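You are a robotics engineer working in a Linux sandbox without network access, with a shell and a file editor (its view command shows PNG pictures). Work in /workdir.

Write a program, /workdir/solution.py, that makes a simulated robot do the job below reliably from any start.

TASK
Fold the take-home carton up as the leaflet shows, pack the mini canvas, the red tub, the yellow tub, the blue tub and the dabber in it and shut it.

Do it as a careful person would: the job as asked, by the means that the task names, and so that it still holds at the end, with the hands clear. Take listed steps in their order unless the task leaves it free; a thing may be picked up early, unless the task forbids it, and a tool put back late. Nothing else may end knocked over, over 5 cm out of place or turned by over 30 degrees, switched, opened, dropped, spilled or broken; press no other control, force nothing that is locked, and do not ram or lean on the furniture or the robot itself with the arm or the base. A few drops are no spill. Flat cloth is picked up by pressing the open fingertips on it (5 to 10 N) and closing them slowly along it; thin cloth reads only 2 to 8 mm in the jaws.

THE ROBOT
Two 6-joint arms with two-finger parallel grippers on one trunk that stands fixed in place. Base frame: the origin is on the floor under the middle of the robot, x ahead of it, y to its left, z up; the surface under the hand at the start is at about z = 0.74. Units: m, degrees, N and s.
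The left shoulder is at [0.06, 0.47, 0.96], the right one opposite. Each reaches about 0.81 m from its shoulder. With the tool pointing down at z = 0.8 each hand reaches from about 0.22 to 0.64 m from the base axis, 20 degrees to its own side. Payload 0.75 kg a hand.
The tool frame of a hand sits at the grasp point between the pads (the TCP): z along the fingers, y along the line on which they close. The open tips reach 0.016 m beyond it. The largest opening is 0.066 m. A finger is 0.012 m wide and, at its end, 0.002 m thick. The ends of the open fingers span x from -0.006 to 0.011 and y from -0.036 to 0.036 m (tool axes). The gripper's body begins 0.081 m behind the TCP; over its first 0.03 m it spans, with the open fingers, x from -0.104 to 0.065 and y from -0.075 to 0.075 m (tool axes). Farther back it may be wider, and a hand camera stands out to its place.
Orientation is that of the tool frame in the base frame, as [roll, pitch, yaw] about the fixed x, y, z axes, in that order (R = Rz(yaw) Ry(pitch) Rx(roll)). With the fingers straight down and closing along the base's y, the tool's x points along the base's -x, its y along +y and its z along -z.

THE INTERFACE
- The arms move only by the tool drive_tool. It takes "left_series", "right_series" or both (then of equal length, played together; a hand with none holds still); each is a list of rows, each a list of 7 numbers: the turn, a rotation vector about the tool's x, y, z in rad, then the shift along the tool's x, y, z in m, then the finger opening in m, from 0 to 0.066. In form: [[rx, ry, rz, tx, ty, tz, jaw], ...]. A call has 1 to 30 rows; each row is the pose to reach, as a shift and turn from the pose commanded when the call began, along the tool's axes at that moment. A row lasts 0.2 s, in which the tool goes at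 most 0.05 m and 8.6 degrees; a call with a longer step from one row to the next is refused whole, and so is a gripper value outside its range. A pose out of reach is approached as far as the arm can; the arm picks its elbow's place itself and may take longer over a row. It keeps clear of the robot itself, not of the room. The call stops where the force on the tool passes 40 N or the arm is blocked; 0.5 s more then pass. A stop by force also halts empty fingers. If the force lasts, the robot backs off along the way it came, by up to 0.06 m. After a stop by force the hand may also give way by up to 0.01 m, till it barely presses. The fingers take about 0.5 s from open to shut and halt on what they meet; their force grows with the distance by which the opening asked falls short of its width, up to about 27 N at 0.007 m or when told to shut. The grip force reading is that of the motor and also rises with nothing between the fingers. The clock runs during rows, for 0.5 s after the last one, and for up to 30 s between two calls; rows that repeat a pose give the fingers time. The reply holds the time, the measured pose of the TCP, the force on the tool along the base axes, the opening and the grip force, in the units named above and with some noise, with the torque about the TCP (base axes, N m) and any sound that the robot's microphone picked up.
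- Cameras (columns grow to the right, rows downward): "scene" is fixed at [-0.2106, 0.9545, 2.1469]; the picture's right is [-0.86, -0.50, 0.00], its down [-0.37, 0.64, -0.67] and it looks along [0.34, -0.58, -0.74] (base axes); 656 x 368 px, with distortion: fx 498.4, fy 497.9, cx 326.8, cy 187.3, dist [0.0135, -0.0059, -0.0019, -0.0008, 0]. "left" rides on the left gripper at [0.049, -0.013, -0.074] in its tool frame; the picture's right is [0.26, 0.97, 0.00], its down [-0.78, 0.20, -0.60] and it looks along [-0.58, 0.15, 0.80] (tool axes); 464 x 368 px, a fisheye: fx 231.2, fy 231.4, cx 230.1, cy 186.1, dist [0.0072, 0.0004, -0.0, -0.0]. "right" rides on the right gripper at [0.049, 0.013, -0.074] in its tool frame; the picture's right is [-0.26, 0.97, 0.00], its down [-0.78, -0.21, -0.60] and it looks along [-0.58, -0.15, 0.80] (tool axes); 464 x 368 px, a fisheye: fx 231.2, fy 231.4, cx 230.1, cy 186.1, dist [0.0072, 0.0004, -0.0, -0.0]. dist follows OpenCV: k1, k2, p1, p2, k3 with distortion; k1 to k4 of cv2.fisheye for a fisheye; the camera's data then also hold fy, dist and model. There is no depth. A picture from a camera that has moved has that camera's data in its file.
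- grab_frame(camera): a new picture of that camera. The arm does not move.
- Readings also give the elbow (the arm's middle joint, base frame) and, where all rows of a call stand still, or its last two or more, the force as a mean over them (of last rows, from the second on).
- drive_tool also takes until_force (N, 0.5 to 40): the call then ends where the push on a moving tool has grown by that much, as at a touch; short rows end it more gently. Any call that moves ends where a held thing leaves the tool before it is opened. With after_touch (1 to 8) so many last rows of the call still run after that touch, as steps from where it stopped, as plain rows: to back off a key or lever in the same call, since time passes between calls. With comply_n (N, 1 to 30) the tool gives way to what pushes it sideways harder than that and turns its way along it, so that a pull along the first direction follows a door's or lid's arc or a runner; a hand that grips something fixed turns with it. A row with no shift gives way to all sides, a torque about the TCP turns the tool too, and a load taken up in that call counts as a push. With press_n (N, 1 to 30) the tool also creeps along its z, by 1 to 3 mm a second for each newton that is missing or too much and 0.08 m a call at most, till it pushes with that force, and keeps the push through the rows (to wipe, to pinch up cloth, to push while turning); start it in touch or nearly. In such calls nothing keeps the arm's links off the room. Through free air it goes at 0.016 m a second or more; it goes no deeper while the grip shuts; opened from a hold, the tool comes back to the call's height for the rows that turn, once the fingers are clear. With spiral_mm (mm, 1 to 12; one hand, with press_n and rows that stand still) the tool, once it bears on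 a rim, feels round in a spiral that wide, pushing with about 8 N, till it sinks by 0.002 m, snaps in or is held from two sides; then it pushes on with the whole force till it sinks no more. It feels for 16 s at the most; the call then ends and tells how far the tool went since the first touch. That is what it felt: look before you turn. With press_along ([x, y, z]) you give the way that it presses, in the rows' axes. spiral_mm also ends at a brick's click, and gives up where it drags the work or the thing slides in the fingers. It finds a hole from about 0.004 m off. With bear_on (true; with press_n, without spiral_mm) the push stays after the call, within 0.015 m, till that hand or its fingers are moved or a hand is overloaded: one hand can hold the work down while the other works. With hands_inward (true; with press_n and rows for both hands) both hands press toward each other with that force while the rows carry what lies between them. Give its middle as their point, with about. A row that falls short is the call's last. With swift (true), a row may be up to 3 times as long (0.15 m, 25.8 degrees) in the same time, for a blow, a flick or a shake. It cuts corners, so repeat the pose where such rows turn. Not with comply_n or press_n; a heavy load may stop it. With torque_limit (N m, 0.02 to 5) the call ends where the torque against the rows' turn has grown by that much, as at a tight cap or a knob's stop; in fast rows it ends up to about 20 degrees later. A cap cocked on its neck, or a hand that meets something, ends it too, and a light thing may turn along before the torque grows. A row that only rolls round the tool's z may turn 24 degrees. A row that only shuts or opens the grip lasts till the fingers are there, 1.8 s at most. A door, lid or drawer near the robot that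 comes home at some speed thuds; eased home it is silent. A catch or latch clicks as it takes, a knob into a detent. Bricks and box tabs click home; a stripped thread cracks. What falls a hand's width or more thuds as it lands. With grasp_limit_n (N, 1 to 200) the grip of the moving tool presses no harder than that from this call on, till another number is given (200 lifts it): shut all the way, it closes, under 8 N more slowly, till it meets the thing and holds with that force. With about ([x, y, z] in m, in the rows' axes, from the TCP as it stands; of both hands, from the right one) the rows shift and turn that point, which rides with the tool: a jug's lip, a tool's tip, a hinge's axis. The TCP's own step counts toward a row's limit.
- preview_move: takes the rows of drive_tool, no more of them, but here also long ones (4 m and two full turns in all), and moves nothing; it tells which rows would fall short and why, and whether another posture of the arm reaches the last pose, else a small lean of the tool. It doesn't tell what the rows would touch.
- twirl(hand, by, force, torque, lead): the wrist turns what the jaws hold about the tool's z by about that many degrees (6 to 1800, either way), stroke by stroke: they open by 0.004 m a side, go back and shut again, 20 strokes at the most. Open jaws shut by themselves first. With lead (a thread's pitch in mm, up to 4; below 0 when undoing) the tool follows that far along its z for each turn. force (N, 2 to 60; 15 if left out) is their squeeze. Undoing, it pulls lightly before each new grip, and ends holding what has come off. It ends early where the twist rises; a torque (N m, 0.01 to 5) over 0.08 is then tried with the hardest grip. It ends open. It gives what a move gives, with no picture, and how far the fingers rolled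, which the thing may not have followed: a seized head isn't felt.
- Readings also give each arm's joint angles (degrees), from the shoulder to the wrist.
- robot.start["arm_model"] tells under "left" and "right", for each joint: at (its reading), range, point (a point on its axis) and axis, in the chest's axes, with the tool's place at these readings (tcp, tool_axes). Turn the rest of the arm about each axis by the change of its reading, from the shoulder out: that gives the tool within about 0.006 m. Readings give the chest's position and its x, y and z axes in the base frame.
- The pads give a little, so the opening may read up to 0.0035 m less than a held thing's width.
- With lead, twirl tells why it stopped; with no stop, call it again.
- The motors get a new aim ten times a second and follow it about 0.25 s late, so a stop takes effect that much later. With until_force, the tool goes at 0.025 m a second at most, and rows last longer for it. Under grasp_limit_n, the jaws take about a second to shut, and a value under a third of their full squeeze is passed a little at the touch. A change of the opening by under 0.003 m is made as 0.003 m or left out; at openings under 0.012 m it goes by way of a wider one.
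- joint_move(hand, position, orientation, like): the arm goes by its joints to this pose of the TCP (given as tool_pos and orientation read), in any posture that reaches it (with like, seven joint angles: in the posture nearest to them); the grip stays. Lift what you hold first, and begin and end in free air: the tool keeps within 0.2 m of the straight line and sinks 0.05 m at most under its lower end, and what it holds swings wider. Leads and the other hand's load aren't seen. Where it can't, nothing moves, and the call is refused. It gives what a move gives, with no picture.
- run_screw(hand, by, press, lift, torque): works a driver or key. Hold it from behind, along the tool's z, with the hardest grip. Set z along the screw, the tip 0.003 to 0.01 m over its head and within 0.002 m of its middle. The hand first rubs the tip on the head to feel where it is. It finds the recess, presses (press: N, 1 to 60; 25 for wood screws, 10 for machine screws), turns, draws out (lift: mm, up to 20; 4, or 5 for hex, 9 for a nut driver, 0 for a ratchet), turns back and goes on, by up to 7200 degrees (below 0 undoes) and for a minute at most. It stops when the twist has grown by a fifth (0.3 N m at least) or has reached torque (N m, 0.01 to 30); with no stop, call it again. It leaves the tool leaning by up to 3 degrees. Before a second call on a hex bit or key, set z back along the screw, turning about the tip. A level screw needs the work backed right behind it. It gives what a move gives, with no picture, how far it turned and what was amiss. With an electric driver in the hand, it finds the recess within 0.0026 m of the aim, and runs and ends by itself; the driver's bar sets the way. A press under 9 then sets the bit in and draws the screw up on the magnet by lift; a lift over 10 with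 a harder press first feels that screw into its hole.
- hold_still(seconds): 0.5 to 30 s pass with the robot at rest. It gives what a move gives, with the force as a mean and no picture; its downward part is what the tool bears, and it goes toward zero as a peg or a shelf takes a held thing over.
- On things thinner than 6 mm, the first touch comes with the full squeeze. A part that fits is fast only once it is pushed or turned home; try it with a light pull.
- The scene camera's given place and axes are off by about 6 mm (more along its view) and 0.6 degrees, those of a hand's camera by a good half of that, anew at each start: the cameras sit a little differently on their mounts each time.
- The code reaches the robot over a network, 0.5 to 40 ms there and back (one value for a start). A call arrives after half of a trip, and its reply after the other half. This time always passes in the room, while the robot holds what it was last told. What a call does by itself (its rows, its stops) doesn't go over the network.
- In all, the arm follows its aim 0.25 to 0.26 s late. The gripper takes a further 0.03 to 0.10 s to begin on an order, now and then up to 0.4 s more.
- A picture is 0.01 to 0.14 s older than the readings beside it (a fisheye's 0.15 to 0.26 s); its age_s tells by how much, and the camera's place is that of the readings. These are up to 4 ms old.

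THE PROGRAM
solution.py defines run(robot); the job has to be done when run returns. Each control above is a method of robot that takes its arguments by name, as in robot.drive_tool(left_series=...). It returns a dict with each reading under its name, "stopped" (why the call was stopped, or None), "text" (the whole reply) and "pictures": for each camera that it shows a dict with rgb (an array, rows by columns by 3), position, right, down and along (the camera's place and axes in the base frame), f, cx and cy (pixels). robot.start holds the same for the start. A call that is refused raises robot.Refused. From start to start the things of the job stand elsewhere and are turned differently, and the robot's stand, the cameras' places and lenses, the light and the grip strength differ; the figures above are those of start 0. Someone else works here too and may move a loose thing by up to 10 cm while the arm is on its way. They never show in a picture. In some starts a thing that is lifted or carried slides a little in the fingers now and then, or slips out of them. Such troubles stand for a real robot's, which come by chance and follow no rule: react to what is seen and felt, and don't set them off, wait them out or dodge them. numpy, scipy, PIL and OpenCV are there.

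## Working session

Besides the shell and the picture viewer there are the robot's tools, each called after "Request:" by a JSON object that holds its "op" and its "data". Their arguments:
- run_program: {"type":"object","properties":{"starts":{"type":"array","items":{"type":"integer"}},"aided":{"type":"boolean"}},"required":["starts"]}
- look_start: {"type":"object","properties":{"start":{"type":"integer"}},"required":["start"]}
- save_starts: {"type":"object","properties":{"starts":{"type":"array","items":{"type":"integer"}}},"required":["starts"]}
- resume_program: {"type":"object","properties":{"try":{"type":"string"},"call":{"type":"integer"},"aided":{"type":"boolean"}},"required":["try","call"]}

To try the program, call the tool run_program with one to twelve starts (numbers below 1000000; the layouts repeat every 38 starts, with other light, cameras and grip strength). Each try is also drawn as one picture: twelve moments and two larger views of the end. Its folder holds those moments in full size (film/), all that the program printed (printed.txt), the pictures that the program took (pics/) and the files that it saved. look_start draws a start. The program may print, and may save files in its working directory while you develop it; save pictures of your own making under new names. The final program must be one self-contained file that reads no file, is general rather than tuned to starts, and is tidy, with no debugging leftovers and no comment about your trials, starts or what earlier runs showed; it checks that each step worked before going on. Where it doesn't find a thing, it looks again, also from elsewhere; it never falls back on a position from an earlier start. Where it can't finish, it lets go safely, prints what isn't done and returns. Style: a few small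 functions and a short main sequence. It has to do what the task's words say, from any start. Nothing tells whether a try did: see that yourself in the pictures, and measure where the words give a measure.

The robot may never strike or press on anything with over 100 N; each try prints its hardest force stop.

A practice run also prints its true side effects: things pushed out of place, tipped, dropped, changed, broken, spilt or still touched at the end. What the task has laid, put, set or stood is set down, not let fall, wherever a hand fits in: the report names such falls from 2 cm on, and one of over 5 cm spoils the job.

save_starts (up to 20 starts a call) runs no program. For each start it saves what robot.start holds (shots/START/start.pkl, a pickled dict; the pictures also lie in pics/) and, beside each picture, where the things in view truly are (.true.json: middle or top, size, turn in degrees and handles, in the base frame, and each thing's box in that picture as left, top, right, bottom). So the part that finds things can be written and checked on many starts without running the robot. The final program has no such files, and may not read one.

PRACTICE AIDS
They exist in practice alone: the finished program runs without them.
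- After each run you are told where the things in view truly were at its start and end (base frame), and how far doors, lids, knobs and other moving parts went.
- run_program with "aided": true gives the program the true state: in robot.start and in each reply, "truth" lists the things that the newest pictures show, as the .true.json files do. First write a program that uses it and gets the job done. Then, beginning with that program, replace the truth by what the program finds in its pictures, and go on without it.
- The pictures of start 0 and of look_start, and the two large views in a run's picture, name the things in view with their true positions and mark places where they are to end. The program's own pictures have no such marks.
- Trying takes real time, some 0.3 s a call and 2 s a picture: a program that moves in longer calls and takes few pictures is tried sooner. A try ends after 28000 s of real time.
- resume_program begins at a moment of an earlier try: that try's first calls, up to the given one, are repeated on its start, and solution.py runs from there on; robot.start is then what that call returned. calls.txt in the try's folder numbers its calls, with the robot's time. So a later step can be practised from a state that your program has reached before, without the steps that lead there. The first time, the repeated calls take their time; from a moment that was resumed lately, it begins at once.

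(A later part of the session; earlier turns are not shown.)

```bash
cd /workdir; wc -l src/*.py dev/lab2.py; cat src/07_rig.py src/08_plan.py
```

```text
    65 src/01_geo.py
    64 src/02_kin.py
    92 src/03_model.py
    92 src/04_view.py
   136 src/05_track.py
    92 src/06_find.py
   257 src/07_rig.py
   173 src/08_plan.py
   464 src/09_fold.py
   139 src/10_pack.py
   208 src/11_job.py
   120 dev/lab2.py
  1902 total
# ---------------------------------------------------------------- Moving the soft arms
# A row is a true pose of the tool, a finger opening and the force with which the hand is to push there.

STIFFNESS = np.radians([58, 175, 150, 60, 37, 10])
FRICTION = np.array([0.2, 0.85, 0.5, 0.6, 0.35, 0.75])
SAG = np.array([0, -0.25, 0.1, 0, 0, 0])
STAND = np.array([0.177, 0.836])  # x and z of the front top edge of the robot's own stand
PARK = {hand: pose(downward(Y), [0.33, 0, 0.93] + 0.33 * OUTWARD[hand]) for hand in HANDS}


class Arm:
    """One arm's readings and commands."""

    def __init__(self, hand, reply):
        self.hand, self.jaw, self.load = hand, OPEN, None
        self.take(reply)
        self.restart()

    def take(self, reply):
        turn, place, joints, force, self.gap, self.grip = (
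            reply[f'{self.hand}_{key}'] for key in ('orientation', 'tool_pos', 'joint angles', 'wrist_force', 'finger_gap', 'grasp_force'))
        self.read = pose(Rotation.from_euler('xyz', turn, degrees=True).as_matrix(), place)
        self.q, self.force = np.delete(joints, 2) * SENSE[self.hand], np.array(force)

    def restart(self):
        self.command, self.goal, self.aimed, self.push = self.read, self.read, self.q, STILL
        self.slack, self.trim = np.zeros(6), np.zeros(6)

    def opening(self):
        return self.jaw if self.load else OPEN

    def catch_up(self, share=1., most=2):
        """Adds to the next commands what the arm has fallen short by."""
        J = jacobian(self.hand, self.q)[:, :6] * np.repeat([0.1, 1], 3)[:, None]
        miss = np.r_[0.1 * turn_between(self.read, self.goal), (self.goal - self.read)[:3, 3]]
        short = np.degrees(np.linalg.solve(J.T @ J + 1e-4 * np.eye(6), J.T @ miss))
        self.trim, self.aimed = self.trim + np.clip(share * short, -most, most), self.aimed - short

    def order(self, T, push):
        """The pose to command so that the arm comes to T, in spite of its friction, while it pushes with this force."""
        q = np.clip(self.aimed + (solve(self.hand, T) - self.aimed + 180) % 360 - 180, *JOINT_RANGE)
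        self.slack = np.clip(self.slack + (q - self.aimed) / 0.3, -1, 1)
        self.aimed, self.goal, self.push = q, T, push
        give = self.slack * FRICTION + SAG + self.trim + push @ jacobian(self.hand, q)[3:, :6] / STIFFNESS
        return chain(self.hand, np.clip(q + give, *JOINT_RANGE))[0]


def way_points(starts, goals):
    """Even steps from one set of poses to another, turning as the joints would."""
    ends = {hand: (starts[hand], T, solve(hand, starts[hand]), solve(hand, T)) for hand, T in goals.items()}
    size = max(max(abs(q1 - q0).max() / 18, norm((B - A)[:3, 3]) / 0.07, norm(turn_between(A, B)) / 0.3) for A, B, q0, q1 in ends.values())
    return [{hand: pose(chain(hand, q0 + (q1 - q0) * t)[0][:3, :3], (A + (B - A) * t)[:3, 3]) for hand, (A, B, q0, q1) in ends.items()}
            for t in np.linspace(0, 1, int(size + 1.95))[1:]]


def self_room(centres, radii, beside):
    """The least distance in mm from some spheres to the robot's stand and to the spheres of the other arm."""
    gaps = [(norm(centres[:, None] - others) - sizes).min(1) - 0.015 for others, sizes in beside]
    return 1000 * (np.min([norm(np.clip(centres[:, [0, 2]] - STAND, 0, None)), *gaps], 0) - radii).min()


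class Rig:
    """The robot, and what is known of the things in front of it."""

    def __init__(self, robot):
        self.robot, self.belief = robot, Belief()
        self.arm = {hand: Arm(hand, robot.start) for hand in HANDS}
        self.camera = {hand: Camera(robot.start['pictures'][hand], arm.read, arm.gap) for hand, arm in self.arm.items()}
        self.near_edge, self.far_edge, self.boards, self.things = 0., 0.615, [], {}
        self.clicks, self.locked, self.outcomes = 0, {}, []
        self.doing, self.tried, self.bars = None, collections.Counter(), {}

    def tool(self, hand): return self.belief.true_tool(hand, self.arm[hand].read, self.arm[hand].q)
    def wanted(self, hand): return self.belief.true_tool(hand, self.arm[hand].goal, self.arm[hand].aimed)
    def as_read(self, hand, T): return self.belief.true_tool(hand, T, solve(hand, T), -1)
    def angle(self, *names): return sum(self.belief.angles()[name] for name in names)
    def wait(self, seconds): self.take(self.robot.hold_still(seconds=seconds))

    def take(self, reply):
        """Notes a reply; an arm's errors drift as it moves and as its load changes."""
        self.clicks += sum(line.count('click') for line in reply['text'].split('\n') if 'heard' in line)
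        for hand, arm in self.arm.items():
            q, force = arm.q, arm.force
            arm.take(reply)
            moved = abs(arm.q - q)
            unrest = min(moved.max() / 3, 1) + norm(arm.force - force) / 15 * (moved.max() > 0.15)
            drift = np.radians(0.006 * moved + unrest * np.array([0.05, 0.05, 0.07, 0.2, 0.2, 0.2]))
            self.belief.loosen(Belief.ARM[hand], [*drift, *[min(moved.max(), 30) * 2e-5] * 3])

    def views(self, hands):
        time.sleep(0.25)
        return [View(self.robot.grab_frame(camera=hand)['pictures'][hand]['rgb'], self.camera[hand], self.arm[hand]) for hand in hands]

    def adopt(self, views, beliefs):
        """Takes over the one of these beliefs that fits the views best, if it fits at all."""
        best = max((belief.seeing(views) for belief in beliefs), key=lambda belief: belief.score)
        self.told(views, beliefs, best) #dev
        if best.share > 0.5:
            self.belief = best
        for view in views:
            view.eye = self.belief.eye(view)
        return self.belief is best

    def check(self, *hands, guesses=({},), shift=0.002):
        """Looks at the carton, which may have been pushed by about shift, and will only go on if it is recognised."""
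        views = self.views(hands)
        for doubt in (shift, 0.01 + shift):
            self.adopt(views, [self.belief.jostled(doubt).guessing(guess) for guess in guesses])
            if self.belief.views is views and self.belief.share > 0.65:
                break
        if self.belief.views is not views:
            raise Upset('the carton does not look as expected')

    def room(self, hand, T, panels=(), beside=()):
        """The least distance in mm from an arm to the table, the leaflet, these panels, the robot's stand and the other arm."""
        centres, radii = balls(hand, T)
        x, y, z = centres.T
        gaps = [z - TABLE_Z, np.maximum(self.far_edge + 0.36 * (z - TABLE_Z) - x, abs(y) - 0.22)]
        for frame, bounds in zip(panels, HULLS):
            p = apply(inv(frame), centres)
            gaps.append(np.hypot(np.clip(beyond(bounds, p), 0, None), p[:, 2]))
        return min(1000 * (np.min(gaps, 0) - radii).min(), self_room(centres, radii, beside))

    def off_boards(self, points):
        """The least distance in mm from these points to the boards and what lies on them."""
        gaps = [np.maximum(beyond(BOARD_HULL, apply(inv(board), points)), points[:, 2] - TABLE_Z - 0.026).min() for board in self.boards]
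        return 1000 * min(gaps, default=1)

    def send(self, rows, **options):
        """Plays rows of commanded pose and opening, split so that no step and no call is too long."""
        even, limit = {hand: [] for hand in rows}, 3 if options.get('swift') else 1
        for step in zip(*(zip([(self.arm[hand].command,)] + series, series) for hand, series in rows.items())):
            count = int(max(max(norm((b[0] - a[0])[:3, 3]) / 0.049, norm(turn_between(a[0], b[0])) / 0.148) for a, b in step) / limit) + 1
            for hand, (a, b) in zip(rows, step):
                even[hand] += [(between(a[0], b[0], (i + 1) / count), b[1]) for i in range(count)]
        while even[hand]:
            done = self.play({hand: series[:30] for hand, series in even.items()}, options)
            rest = {hand: series[done:] for hand, series in even.items()}
            if done < min(30, len(even[hand])):
                return self.send(rest, **options)
            even = rest

    def play(self, rows, options):
        """Makes one call and returns how many rows it took. Card that slips from the fingers ends a call, but is no upset."""
        call = {}
        for hand, series in rows.items():
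            arm = self.arm[hand]
            local = [(inv(arm.command) @ T, float(np.clip(jaw, 0, OPEN))) for T, jaw in series]
            call[hand + '_series'] = [[*Rotation.from_matrix(T[:3, :3]).as_rotvec().tolist(), *T[:3, 3].tolist(), jaw] for T, jaw in local]
        try:
            reply = self.robot.drive_tool(**call, **options)
        except self.robot.Refused as refusal:
            raise Upset(refusal) from None
        self.take(reply)
        slipped = re.search(r'row (\d+).*left the tool', reply['stopped'] or '')
        for hand, series in rows.items():
            arm = self.arm[hand]
            arm.command, arm.jaw = arm.read if slipped else series[-1][0], series[-1][1]
        if slipped and not any(arm.load for arm in self.arm.values()):
            return int(slipped[1]) - 1
        if reply['stopped'] or 'out of reach' in reply['text']:
            for hand in rows:
                self.arm[hand].restart()
            raise Upset(reply['stopped'] or 'a pose was out of reach')
        return len(series)

    def drive(self, plans, step=0.03, turn=7., jaws_first=False, **options):
        """Takes each hand through its rows, all together and in even steps. In a row without a pose the hand stays."""
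        rows, knots = {hand: [] for hand in plans}, []
        jaws_first = jaws_first and any(abs(plan[0][1] - self.arm[hand].jaw) > 0.008 for hand, plan in plans.items())
        for hand, plan in plans.items():
            arm = self.arm[hand]
            rows[hand] += [(arm.command, plan[0][1])] * bool(jaws_first)
            line = [(arm.goal, plan[0][1] if jaws_first else arm.jaw, arm.push)]
            line += [(arm.goal if T is None else self.as_read(hand, T), jaw, push) for T, jaw, push in plan]
            knots.append(zip(line, line[1:]))
        for ends in zip(*knots):
            count = int(max(max(norm((b[0] - a[0])[:3, 3]) / step, np.degrees(norm(turn_between(a[0], b[0]))) / turn) for a, b in ends)) + 1
            for (hand, (a, b)), t in itertools.product(zip(plans, ends), np.arange(1, count + 1) / count):
                rows[hand].append((self.arm[hand].order(between(a[0], b[0], t), a[2] + (b[2] - a[2]) * t), a[1] + (b[1] - a[1]) * t))
        self.send(rows, **options)

    def enter(self, rows, within=0.002):
        """Brings hands exactly to these rows, which lie in free air."""
        grip = {} if any(self.arm[hand].load for hand in rows) else dict(grasp_limit_n=200)
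        self.drive({hand: [row] for hand, row in rows.items()}, jaws_first=True, **grip)
        off = [hand for hand, row in rows.items() if norm(apply(row[0], TIP) - apply(self.tool(hand), TIP)) > within
               or norm(turn_between(self.tool(hand), row[0])) > 15 * within]
        for hand in off:
            self.arm[hand].catch_up()
        if off:
            self.drive({hand: [rows[hand]] for hand in off})

    def above(self, T, height):
        """A pose raised by at least height in mm, and so far that open fingers clear the card."""
        card = self.belief.points()
        lacking = [card[norm(card[:, :2] - tip[:2]) < 0.04, 2].max(initial=0) + 0.015 - tip[2] for tip in fingertips(T, OPEN)]
        return raised(T, max(height, 1000 * max(lacking)))

    def travel(self, goals):
        """Up, across and down through free air, as high and as wide of the other hand as it takes. A hand without a goal parks."""
        goals, starts = {**PARK, **goals}, {hand: self.wanted(hand) for hand in HANDS}
        card, panels = self.belief.points(), self.belief.frames()

        def aloft(hand, T, higher, wider):
            line = np.linspace(apply(starts[hand], TIP), apply(goals[hand], TIP), 12)
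            ceiling = card[norm(card[:, None, :2] - line[:, :2]).min(1) < 0.07, 2].max(initial=0.795) + 0.035 + higher
            return shifted(T, Z * max(0, ceiling - apply(T, TIP)[2]) + wider * OUTWARD[hand])

        routes = []
        for detour in ((0, 0), (0, 0.04), (0.04, 0), (0.04, 0.04), (0.04, 0.09), (0.09, 0.09)):
            up, over = ({hand: aloft(hand, T, *detour) for hand, T in poses.items()} for poses in (starts, goals))
            across = way_points(up, over)
            play = min((self.room(hand, at[hand], panels, [balls(other(hand), at[other(hand)])]) for at in across[:-1] for hand in HANDS), default=99)
            routes.append((play, way_points(starts, up) + across + way_points(over, goals) if len(across) > 1 else way_points(starts, goals)))
            if play > 8:
                break
        route = max(routes, key=lambda option: option[0])[1] or [goals]
        for arm in self.arm.values():
            arm.trim = np.zeros(6)
        self.drive({hand: [(at[hand], arm.opening(), STILL) for at in route] for hand, arm in self.arm.items()}, 0.1, 22, swift=True)

    def withdraw(self, hands=HANDS):
        """Lifts hands straight off the work and opens them."""
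        plans = {}
        for hand in hands:
            arm, T = self.arm[hand], self.wanted(hand)
            clear = self.above(T, 0)
            top = raised(clear, max(0, 1000 * (TABLE_Z + 0.1 - apply(clear, TIP)[2])))
            if (top - T)[2, 3] > 0.004 or arm.jaw < arm.opening():
                arm.trim = np.zeros(6)
                plans[hand] = [(between(T, clear, 0.15), arm.jaw, STILL), (clear, arm.jaw, STILL), (top, arm.opening(), STILL)]
        if plans:
            self.drive(plans, 0.045)

    def retreat(self):
        """Lets go of the card and lifts one hand after the other after an upset, and brings the commands back in step with the arms."""
        for aside in (0, 0.04, 0.04, 0.04):
            try:
                for hand in sorted(HANDS, key=lambda hand: -apply(self.tool(hand), TIP)[2]):
                    arm, T = self.arm[hand], self.tool(hand)
                    jaw = arm.jaw if arm.load or arm.gap < 0.0015 else max(arm.jaw, arm.gap + 0.016)
                    top = shifted(raised(T, max(15, 1000 * (0.87 - T[2, 3]))), aside * (X * (T[0, 3] < 0.34) + 0.4 * OUTWARD[hand]))
                    arm.trim = np.zeros(6)
                    self.drive({hand: [(at, jaw, STILL) for at in (T, T, raised(T, 15), top)]})
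                for hand, arm in self.arm.items():
                    q = np.clip(solve(hand, arm.read), *JOINT_RANGE)
                    T = chain(hand, q)[0]
                    turn, like = Rotation.from_matrix(T[:3, :3]).as_euler('xyz', degrees=True), np.insert(q * SENSE[hand], 2, 0)
                    self.take(self.robot.joint_move(hand=hand, position=T[:3, 3].tolist(), orientation=turn.tolist(), like=like.tolist()))
                    arm.restart()
                    arm.command = T
                return
            except (Upset, self.robot.Refused):
                continue


# ---------------------------------------------------------------- Choosing how the hands stand

LEANS = (-30, -18, -8, 8, 18, 30)
FRAIL = ('fearR', 'fearL', 'bearR', 'bearL', 'wingR', 'wingL')


class Stance:
    """A hand astride a crease. Places are in mm: x outward from the crease, y along it, z up from the parent panel.
    The hand leans along the crease and tilts across it; side says which finger is the outer one."""

    def __init__(self, rig, hand, name, along, lean, tilt, side):
        self.rig, self.hand, self.name, self.along, self.lean, self.tilt, self.side = rig, hand, name, along, lean, tilt, side
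        self.key, self.frame, self.score = (rig.doing, hand, name, lean, side), None, -np.inf

    def locate(self, panels):
        parent, point, axis, _ = PANELS[self.name]
        out = np.cross(Z, axis)
        self.frame = panels[NAMES.index(parent)] @ pose(np.column_stack([out, -axis, Z]), point + abs(axis) * self.along / 1000 + Z * CARD / 2)

    def look(self, **doubts):
        self.rig.check(self.hand, **doubts)
        self.locate(self.rig.belief.frames())

    def enter(self, row):
        self.rig.enter({self.hand: row})

    def axes(self, tilt=0.):
        return rot(Y, -self.tilt - tilt) @ rot(X, self.lean) @ downward(self.side * X)

    def row(self, finger, x, z, gap, tilt=0., push=STILL, y=0., jaw=None):
        """Puts the inner (-1) or outer (1) fingertip, or their middle (0), at a place; tilt leans the wrist inward."""
        R = self.axes(tilt)
        corner = TIP + [-0.0049 * np.clip(R[2, 0] * 12, -1, 1), finger * self.side * gap / 2000, 0]
        return self.frame @ pose(R, np.array([x, y, z]) / 1000 - R @ corner), max(0, gap if jaw is None else jaw) / 1000, self.frame[:3, :3] @ push

    def bulge(self, finger, toward, depth):
        """How far the finger's last stretch stands out from its tip in a direction."""
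        R = self.axes()
        foot = 3.7 - 4.9 * np.clip(R[2, 0] * 12, -1, 1)
        corners = [(x - foot, finger * self.side * y, -d) for d in (0, depth) for x in (-1.2 - .346 * d, 8.6 + .209 * d) for y in (.092 * d, 2.2 + .406 * d)]
        return (corners @ R.T @ toward).max()


def some(rows):
    return [rows[k] for k in sorted({round(k) for k in np.linspace(0, len(rows) - 1, 6)})]


def strained(hand, row):
    """The pose that has to be commanded for a row's push."""
    q = solve(hand, row[0])
    return chain(hand, q + row[2] @ jacobian(hand, q)[3:, :6] / STIFFNESS)[0]


def ease(hand, rows):
    """A score for how far these rows keep the arm from its limits; it is good above 4 and doubtful below 0."""
    play = comfort(hand, [row[0] for row in rows])
    return min(15, play, 4 * play - 9)


def finger_room(rig, T, gap, card):
    """The least distance in mm from the fingers to the boards, the robot's stand and some points of the card."""
    tips, shanks = fingertips(T, gap), fingertips(shifted(T, -0.07 * T[:3, 2]), gap + 0.04)
    stand = self_room(np.vstack([tips, shanks]), np.array([0.006, 0.006, 0.03, 0.03]), ())
    return min(rig.off_boards(tips) - 6, stand, 1000 * norm(card[:, None] - apply(T, [-0.025 * Z, -0.045 * Z])).min(initial=1) - 15)


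def choose(rig, hand, name, path, alongs, tilts=(0,), leans=LEANS, cost=0.12, beside=(), later=None, clear_of=()):
    """The stance in which a path leaves the arm the most play, beside the other hand's rows and with the fingers clear of some panels.
    Early places and tilts, small leans and untried stances are preferred."""
    panels, hurdles = rig.belief.frames(), rig.belief.guessing(later or {}).frames()
    card = rig.belief.points()[np.isin(EDGE_PANEL, [NAMES.index(panel) for panel in clear_of])]
    commanded = [balls(other(hand), strained(other(hand), row)) for row in beside]
    beside, best, bar = [balls(other(hand), row[0]) for row in beside], None, -np.inf
    for along, tilt, lean, side in itertools.product(alongs, tilts, sorted(leans, key=abs), (1, -1)):
        stance = Stance(rig, hand, name, along, lean, tilt, side)
        price, stale = cost * abs(lean) + min(2, 20 * cost) * tilts.index(tilt) + abs(along - alongs[0]) / 20, 2 * min(2, rig.tried[stance.key])
        if 15 - price - stale < bar:
            continue
        stance.locate(panels)
        rows = path(stance)
        price += abs(solve(hand, rows[0][0]) - rig.arm[hand].q).max() / 100
        stance.score = ease(hand, rows) - price
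        for row in some(rows):
            if stance.score - stale > bar:
                room = min(rig.room(hand, row[0], hurdles, beside), finger_room(rig, *row[:2], card), self_room(*balls(hand, strained(hand, row)), commanded) + 8)
                stance.score = min(stance.score, room / 2 - price)
        if stance.score - stale > bar:
            best, bar = stance, stance.score - stale
    return best


def approach(rig, places):
    """Brings the open hands over the first rows of their stances, by so many mm, and checks the carton from there."""
    rig.tried.update(stance.key for stance in places)
    print(' stances', *[f'{s.name} {s.hand[0]} along {s.along:.0f} lean {s.lean} tilt {s.tilt} side {s.side} score {s.score:.1f};' for s in places]) #dev
    rig.travel({stance.hand: rig.above(row[0], height) for stance, (row, height) in places.items()})
    rig.check(*(stance.hand for stance in places))
    for stance in places:
        stance.locate(rig.belief.frames())


def bear(rig, hand, reading):
    """Presses down where a hand stands till the arm's force reading is about that."""
    arm = rig.arm[hand]
    for _ in range(4):
        force = max(2, norm(arm.push))
        more = np.clip(0.6 * (reading - norm(arm.force)), -3, min(7, 22 - force))
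        if abs(more) < 1.5:
            break
        rig.drive({hand: [(None, arm.jaw, -(force + more) * Z)]})


def brace(row, force):
    """The holding hand's push against the working hand's row."""
    return -force * Z - 0.7 * row[2] * [1, 1, 0]


class Team:
    """One hand works at a crease while the shut fingertips of the other hold the carton down on the table.
    hold gives a crease, places along it and a distance inside it for that hand."""

    def __init__(self, rig, hand, name, path, alongs, hold, hold_tilts=(0, 15, -15, 30, -30, 42, -42), later=None, **ranges):
        self.rig, self.hand, self.arm, self.force = rig, hand, rig.arm[hand], 0.
        self.inside = hold[2] if callable(hold[2]) else lambda stance: hold[2]

        def worker(beside): return choose(rig, hand, name, path, alongs, beside=beside, later=later, **ranges)

        def holder(rows, beside):
            push = brace(max(rows, key=lambda row: norm(row[2][:2])), 10)
            def spot(stance): return [(*stance.row(1, -self.inside(stance), 0, 0)[:2], push)]
            stance = choose(rig, other(hand), hold[0], spot, hold[1], hold_tilts, (-42, -30, -15, 0, 15, 30, 42), 0.03, beside, later, FRAIL)
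            return stance, spot(stance)

        def worse(pair): return min(stance.score for stance in pair)

        alone, pairs = path(worker(())), []
        for beside in (some(alone), ()):
            if not pairs or worse(pairs[0]) < 4:
                first = worker(holder(alone, beside)[1])
                second, spot = holder(path(first), some(path(first)))
                pairs.append((first if first.score > 5 else worker(spot), second))
        self.worker, self.holder = max(pairs, key=worse)
        self.score = min(self.worker.score, self.holder.score, 500 * (apply(self.held()[0], TIP)[0] - rig.near_edge - 0.006))

    def held(self, height=0., force=0.):
        return self.holder.row(1, -self.inside(self.holder), height, 0, push=-force * Z)

    def begin(self, row, height=40, reading=25):
        """Brings the working hand over its first row, presses the carton down and looks where that has left it."""
        rig, hand = self.rig, self.holder.hand
        approach(rig, {self.worker: (row, height), self.holder: (self.held(), 65)})
        rig.drive({hand: [self.held(35), self.held(8), self.held(0, 4)]}, jaws_first=True, grasp_limit_n=200)
        if (rig.tool(hand) - self.held()[0])[2, 3] > 0.009:
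            raise Upset('the holding hand has landed on an edge')
        bear(rig, hand, reading)
        self.force = norm(rig.arm[hand].push)
        self.worker.look(shift=0.006)

    def miss(self):
        """How far the working hand is short of its aim, in mm: outward as the real part, upward as the imaginary one."""
        x, _, z = (apply(self.rig.wanted(self.hand), TIP) - apply(self.rig.tool(self.hand), TIP)) @ self.worker.frame[:3, :3]
        return 1000 * complex(x, z)

    def work(self, rows, every=99, tag='', **options):
        """Drives the working hand under load, so many rows at a time, and braces the carton against it."""
        for k in range(0, len(rows), every):
            if k and norm(self.arm.force) < 22:
                self.arm.catch_up(0.7, 3)
            part = rows[k:k + every]
            braced = [(None, 0, brace(row, self.force)) for row in part]
            self.rig.drive({self.hand: part, self.holder.hand: braced}, **options)
            if tag: self.rig.state(tag, self.hand, self.holder.hand) #dev
        self.arm.trim = np.zeros(6)
```

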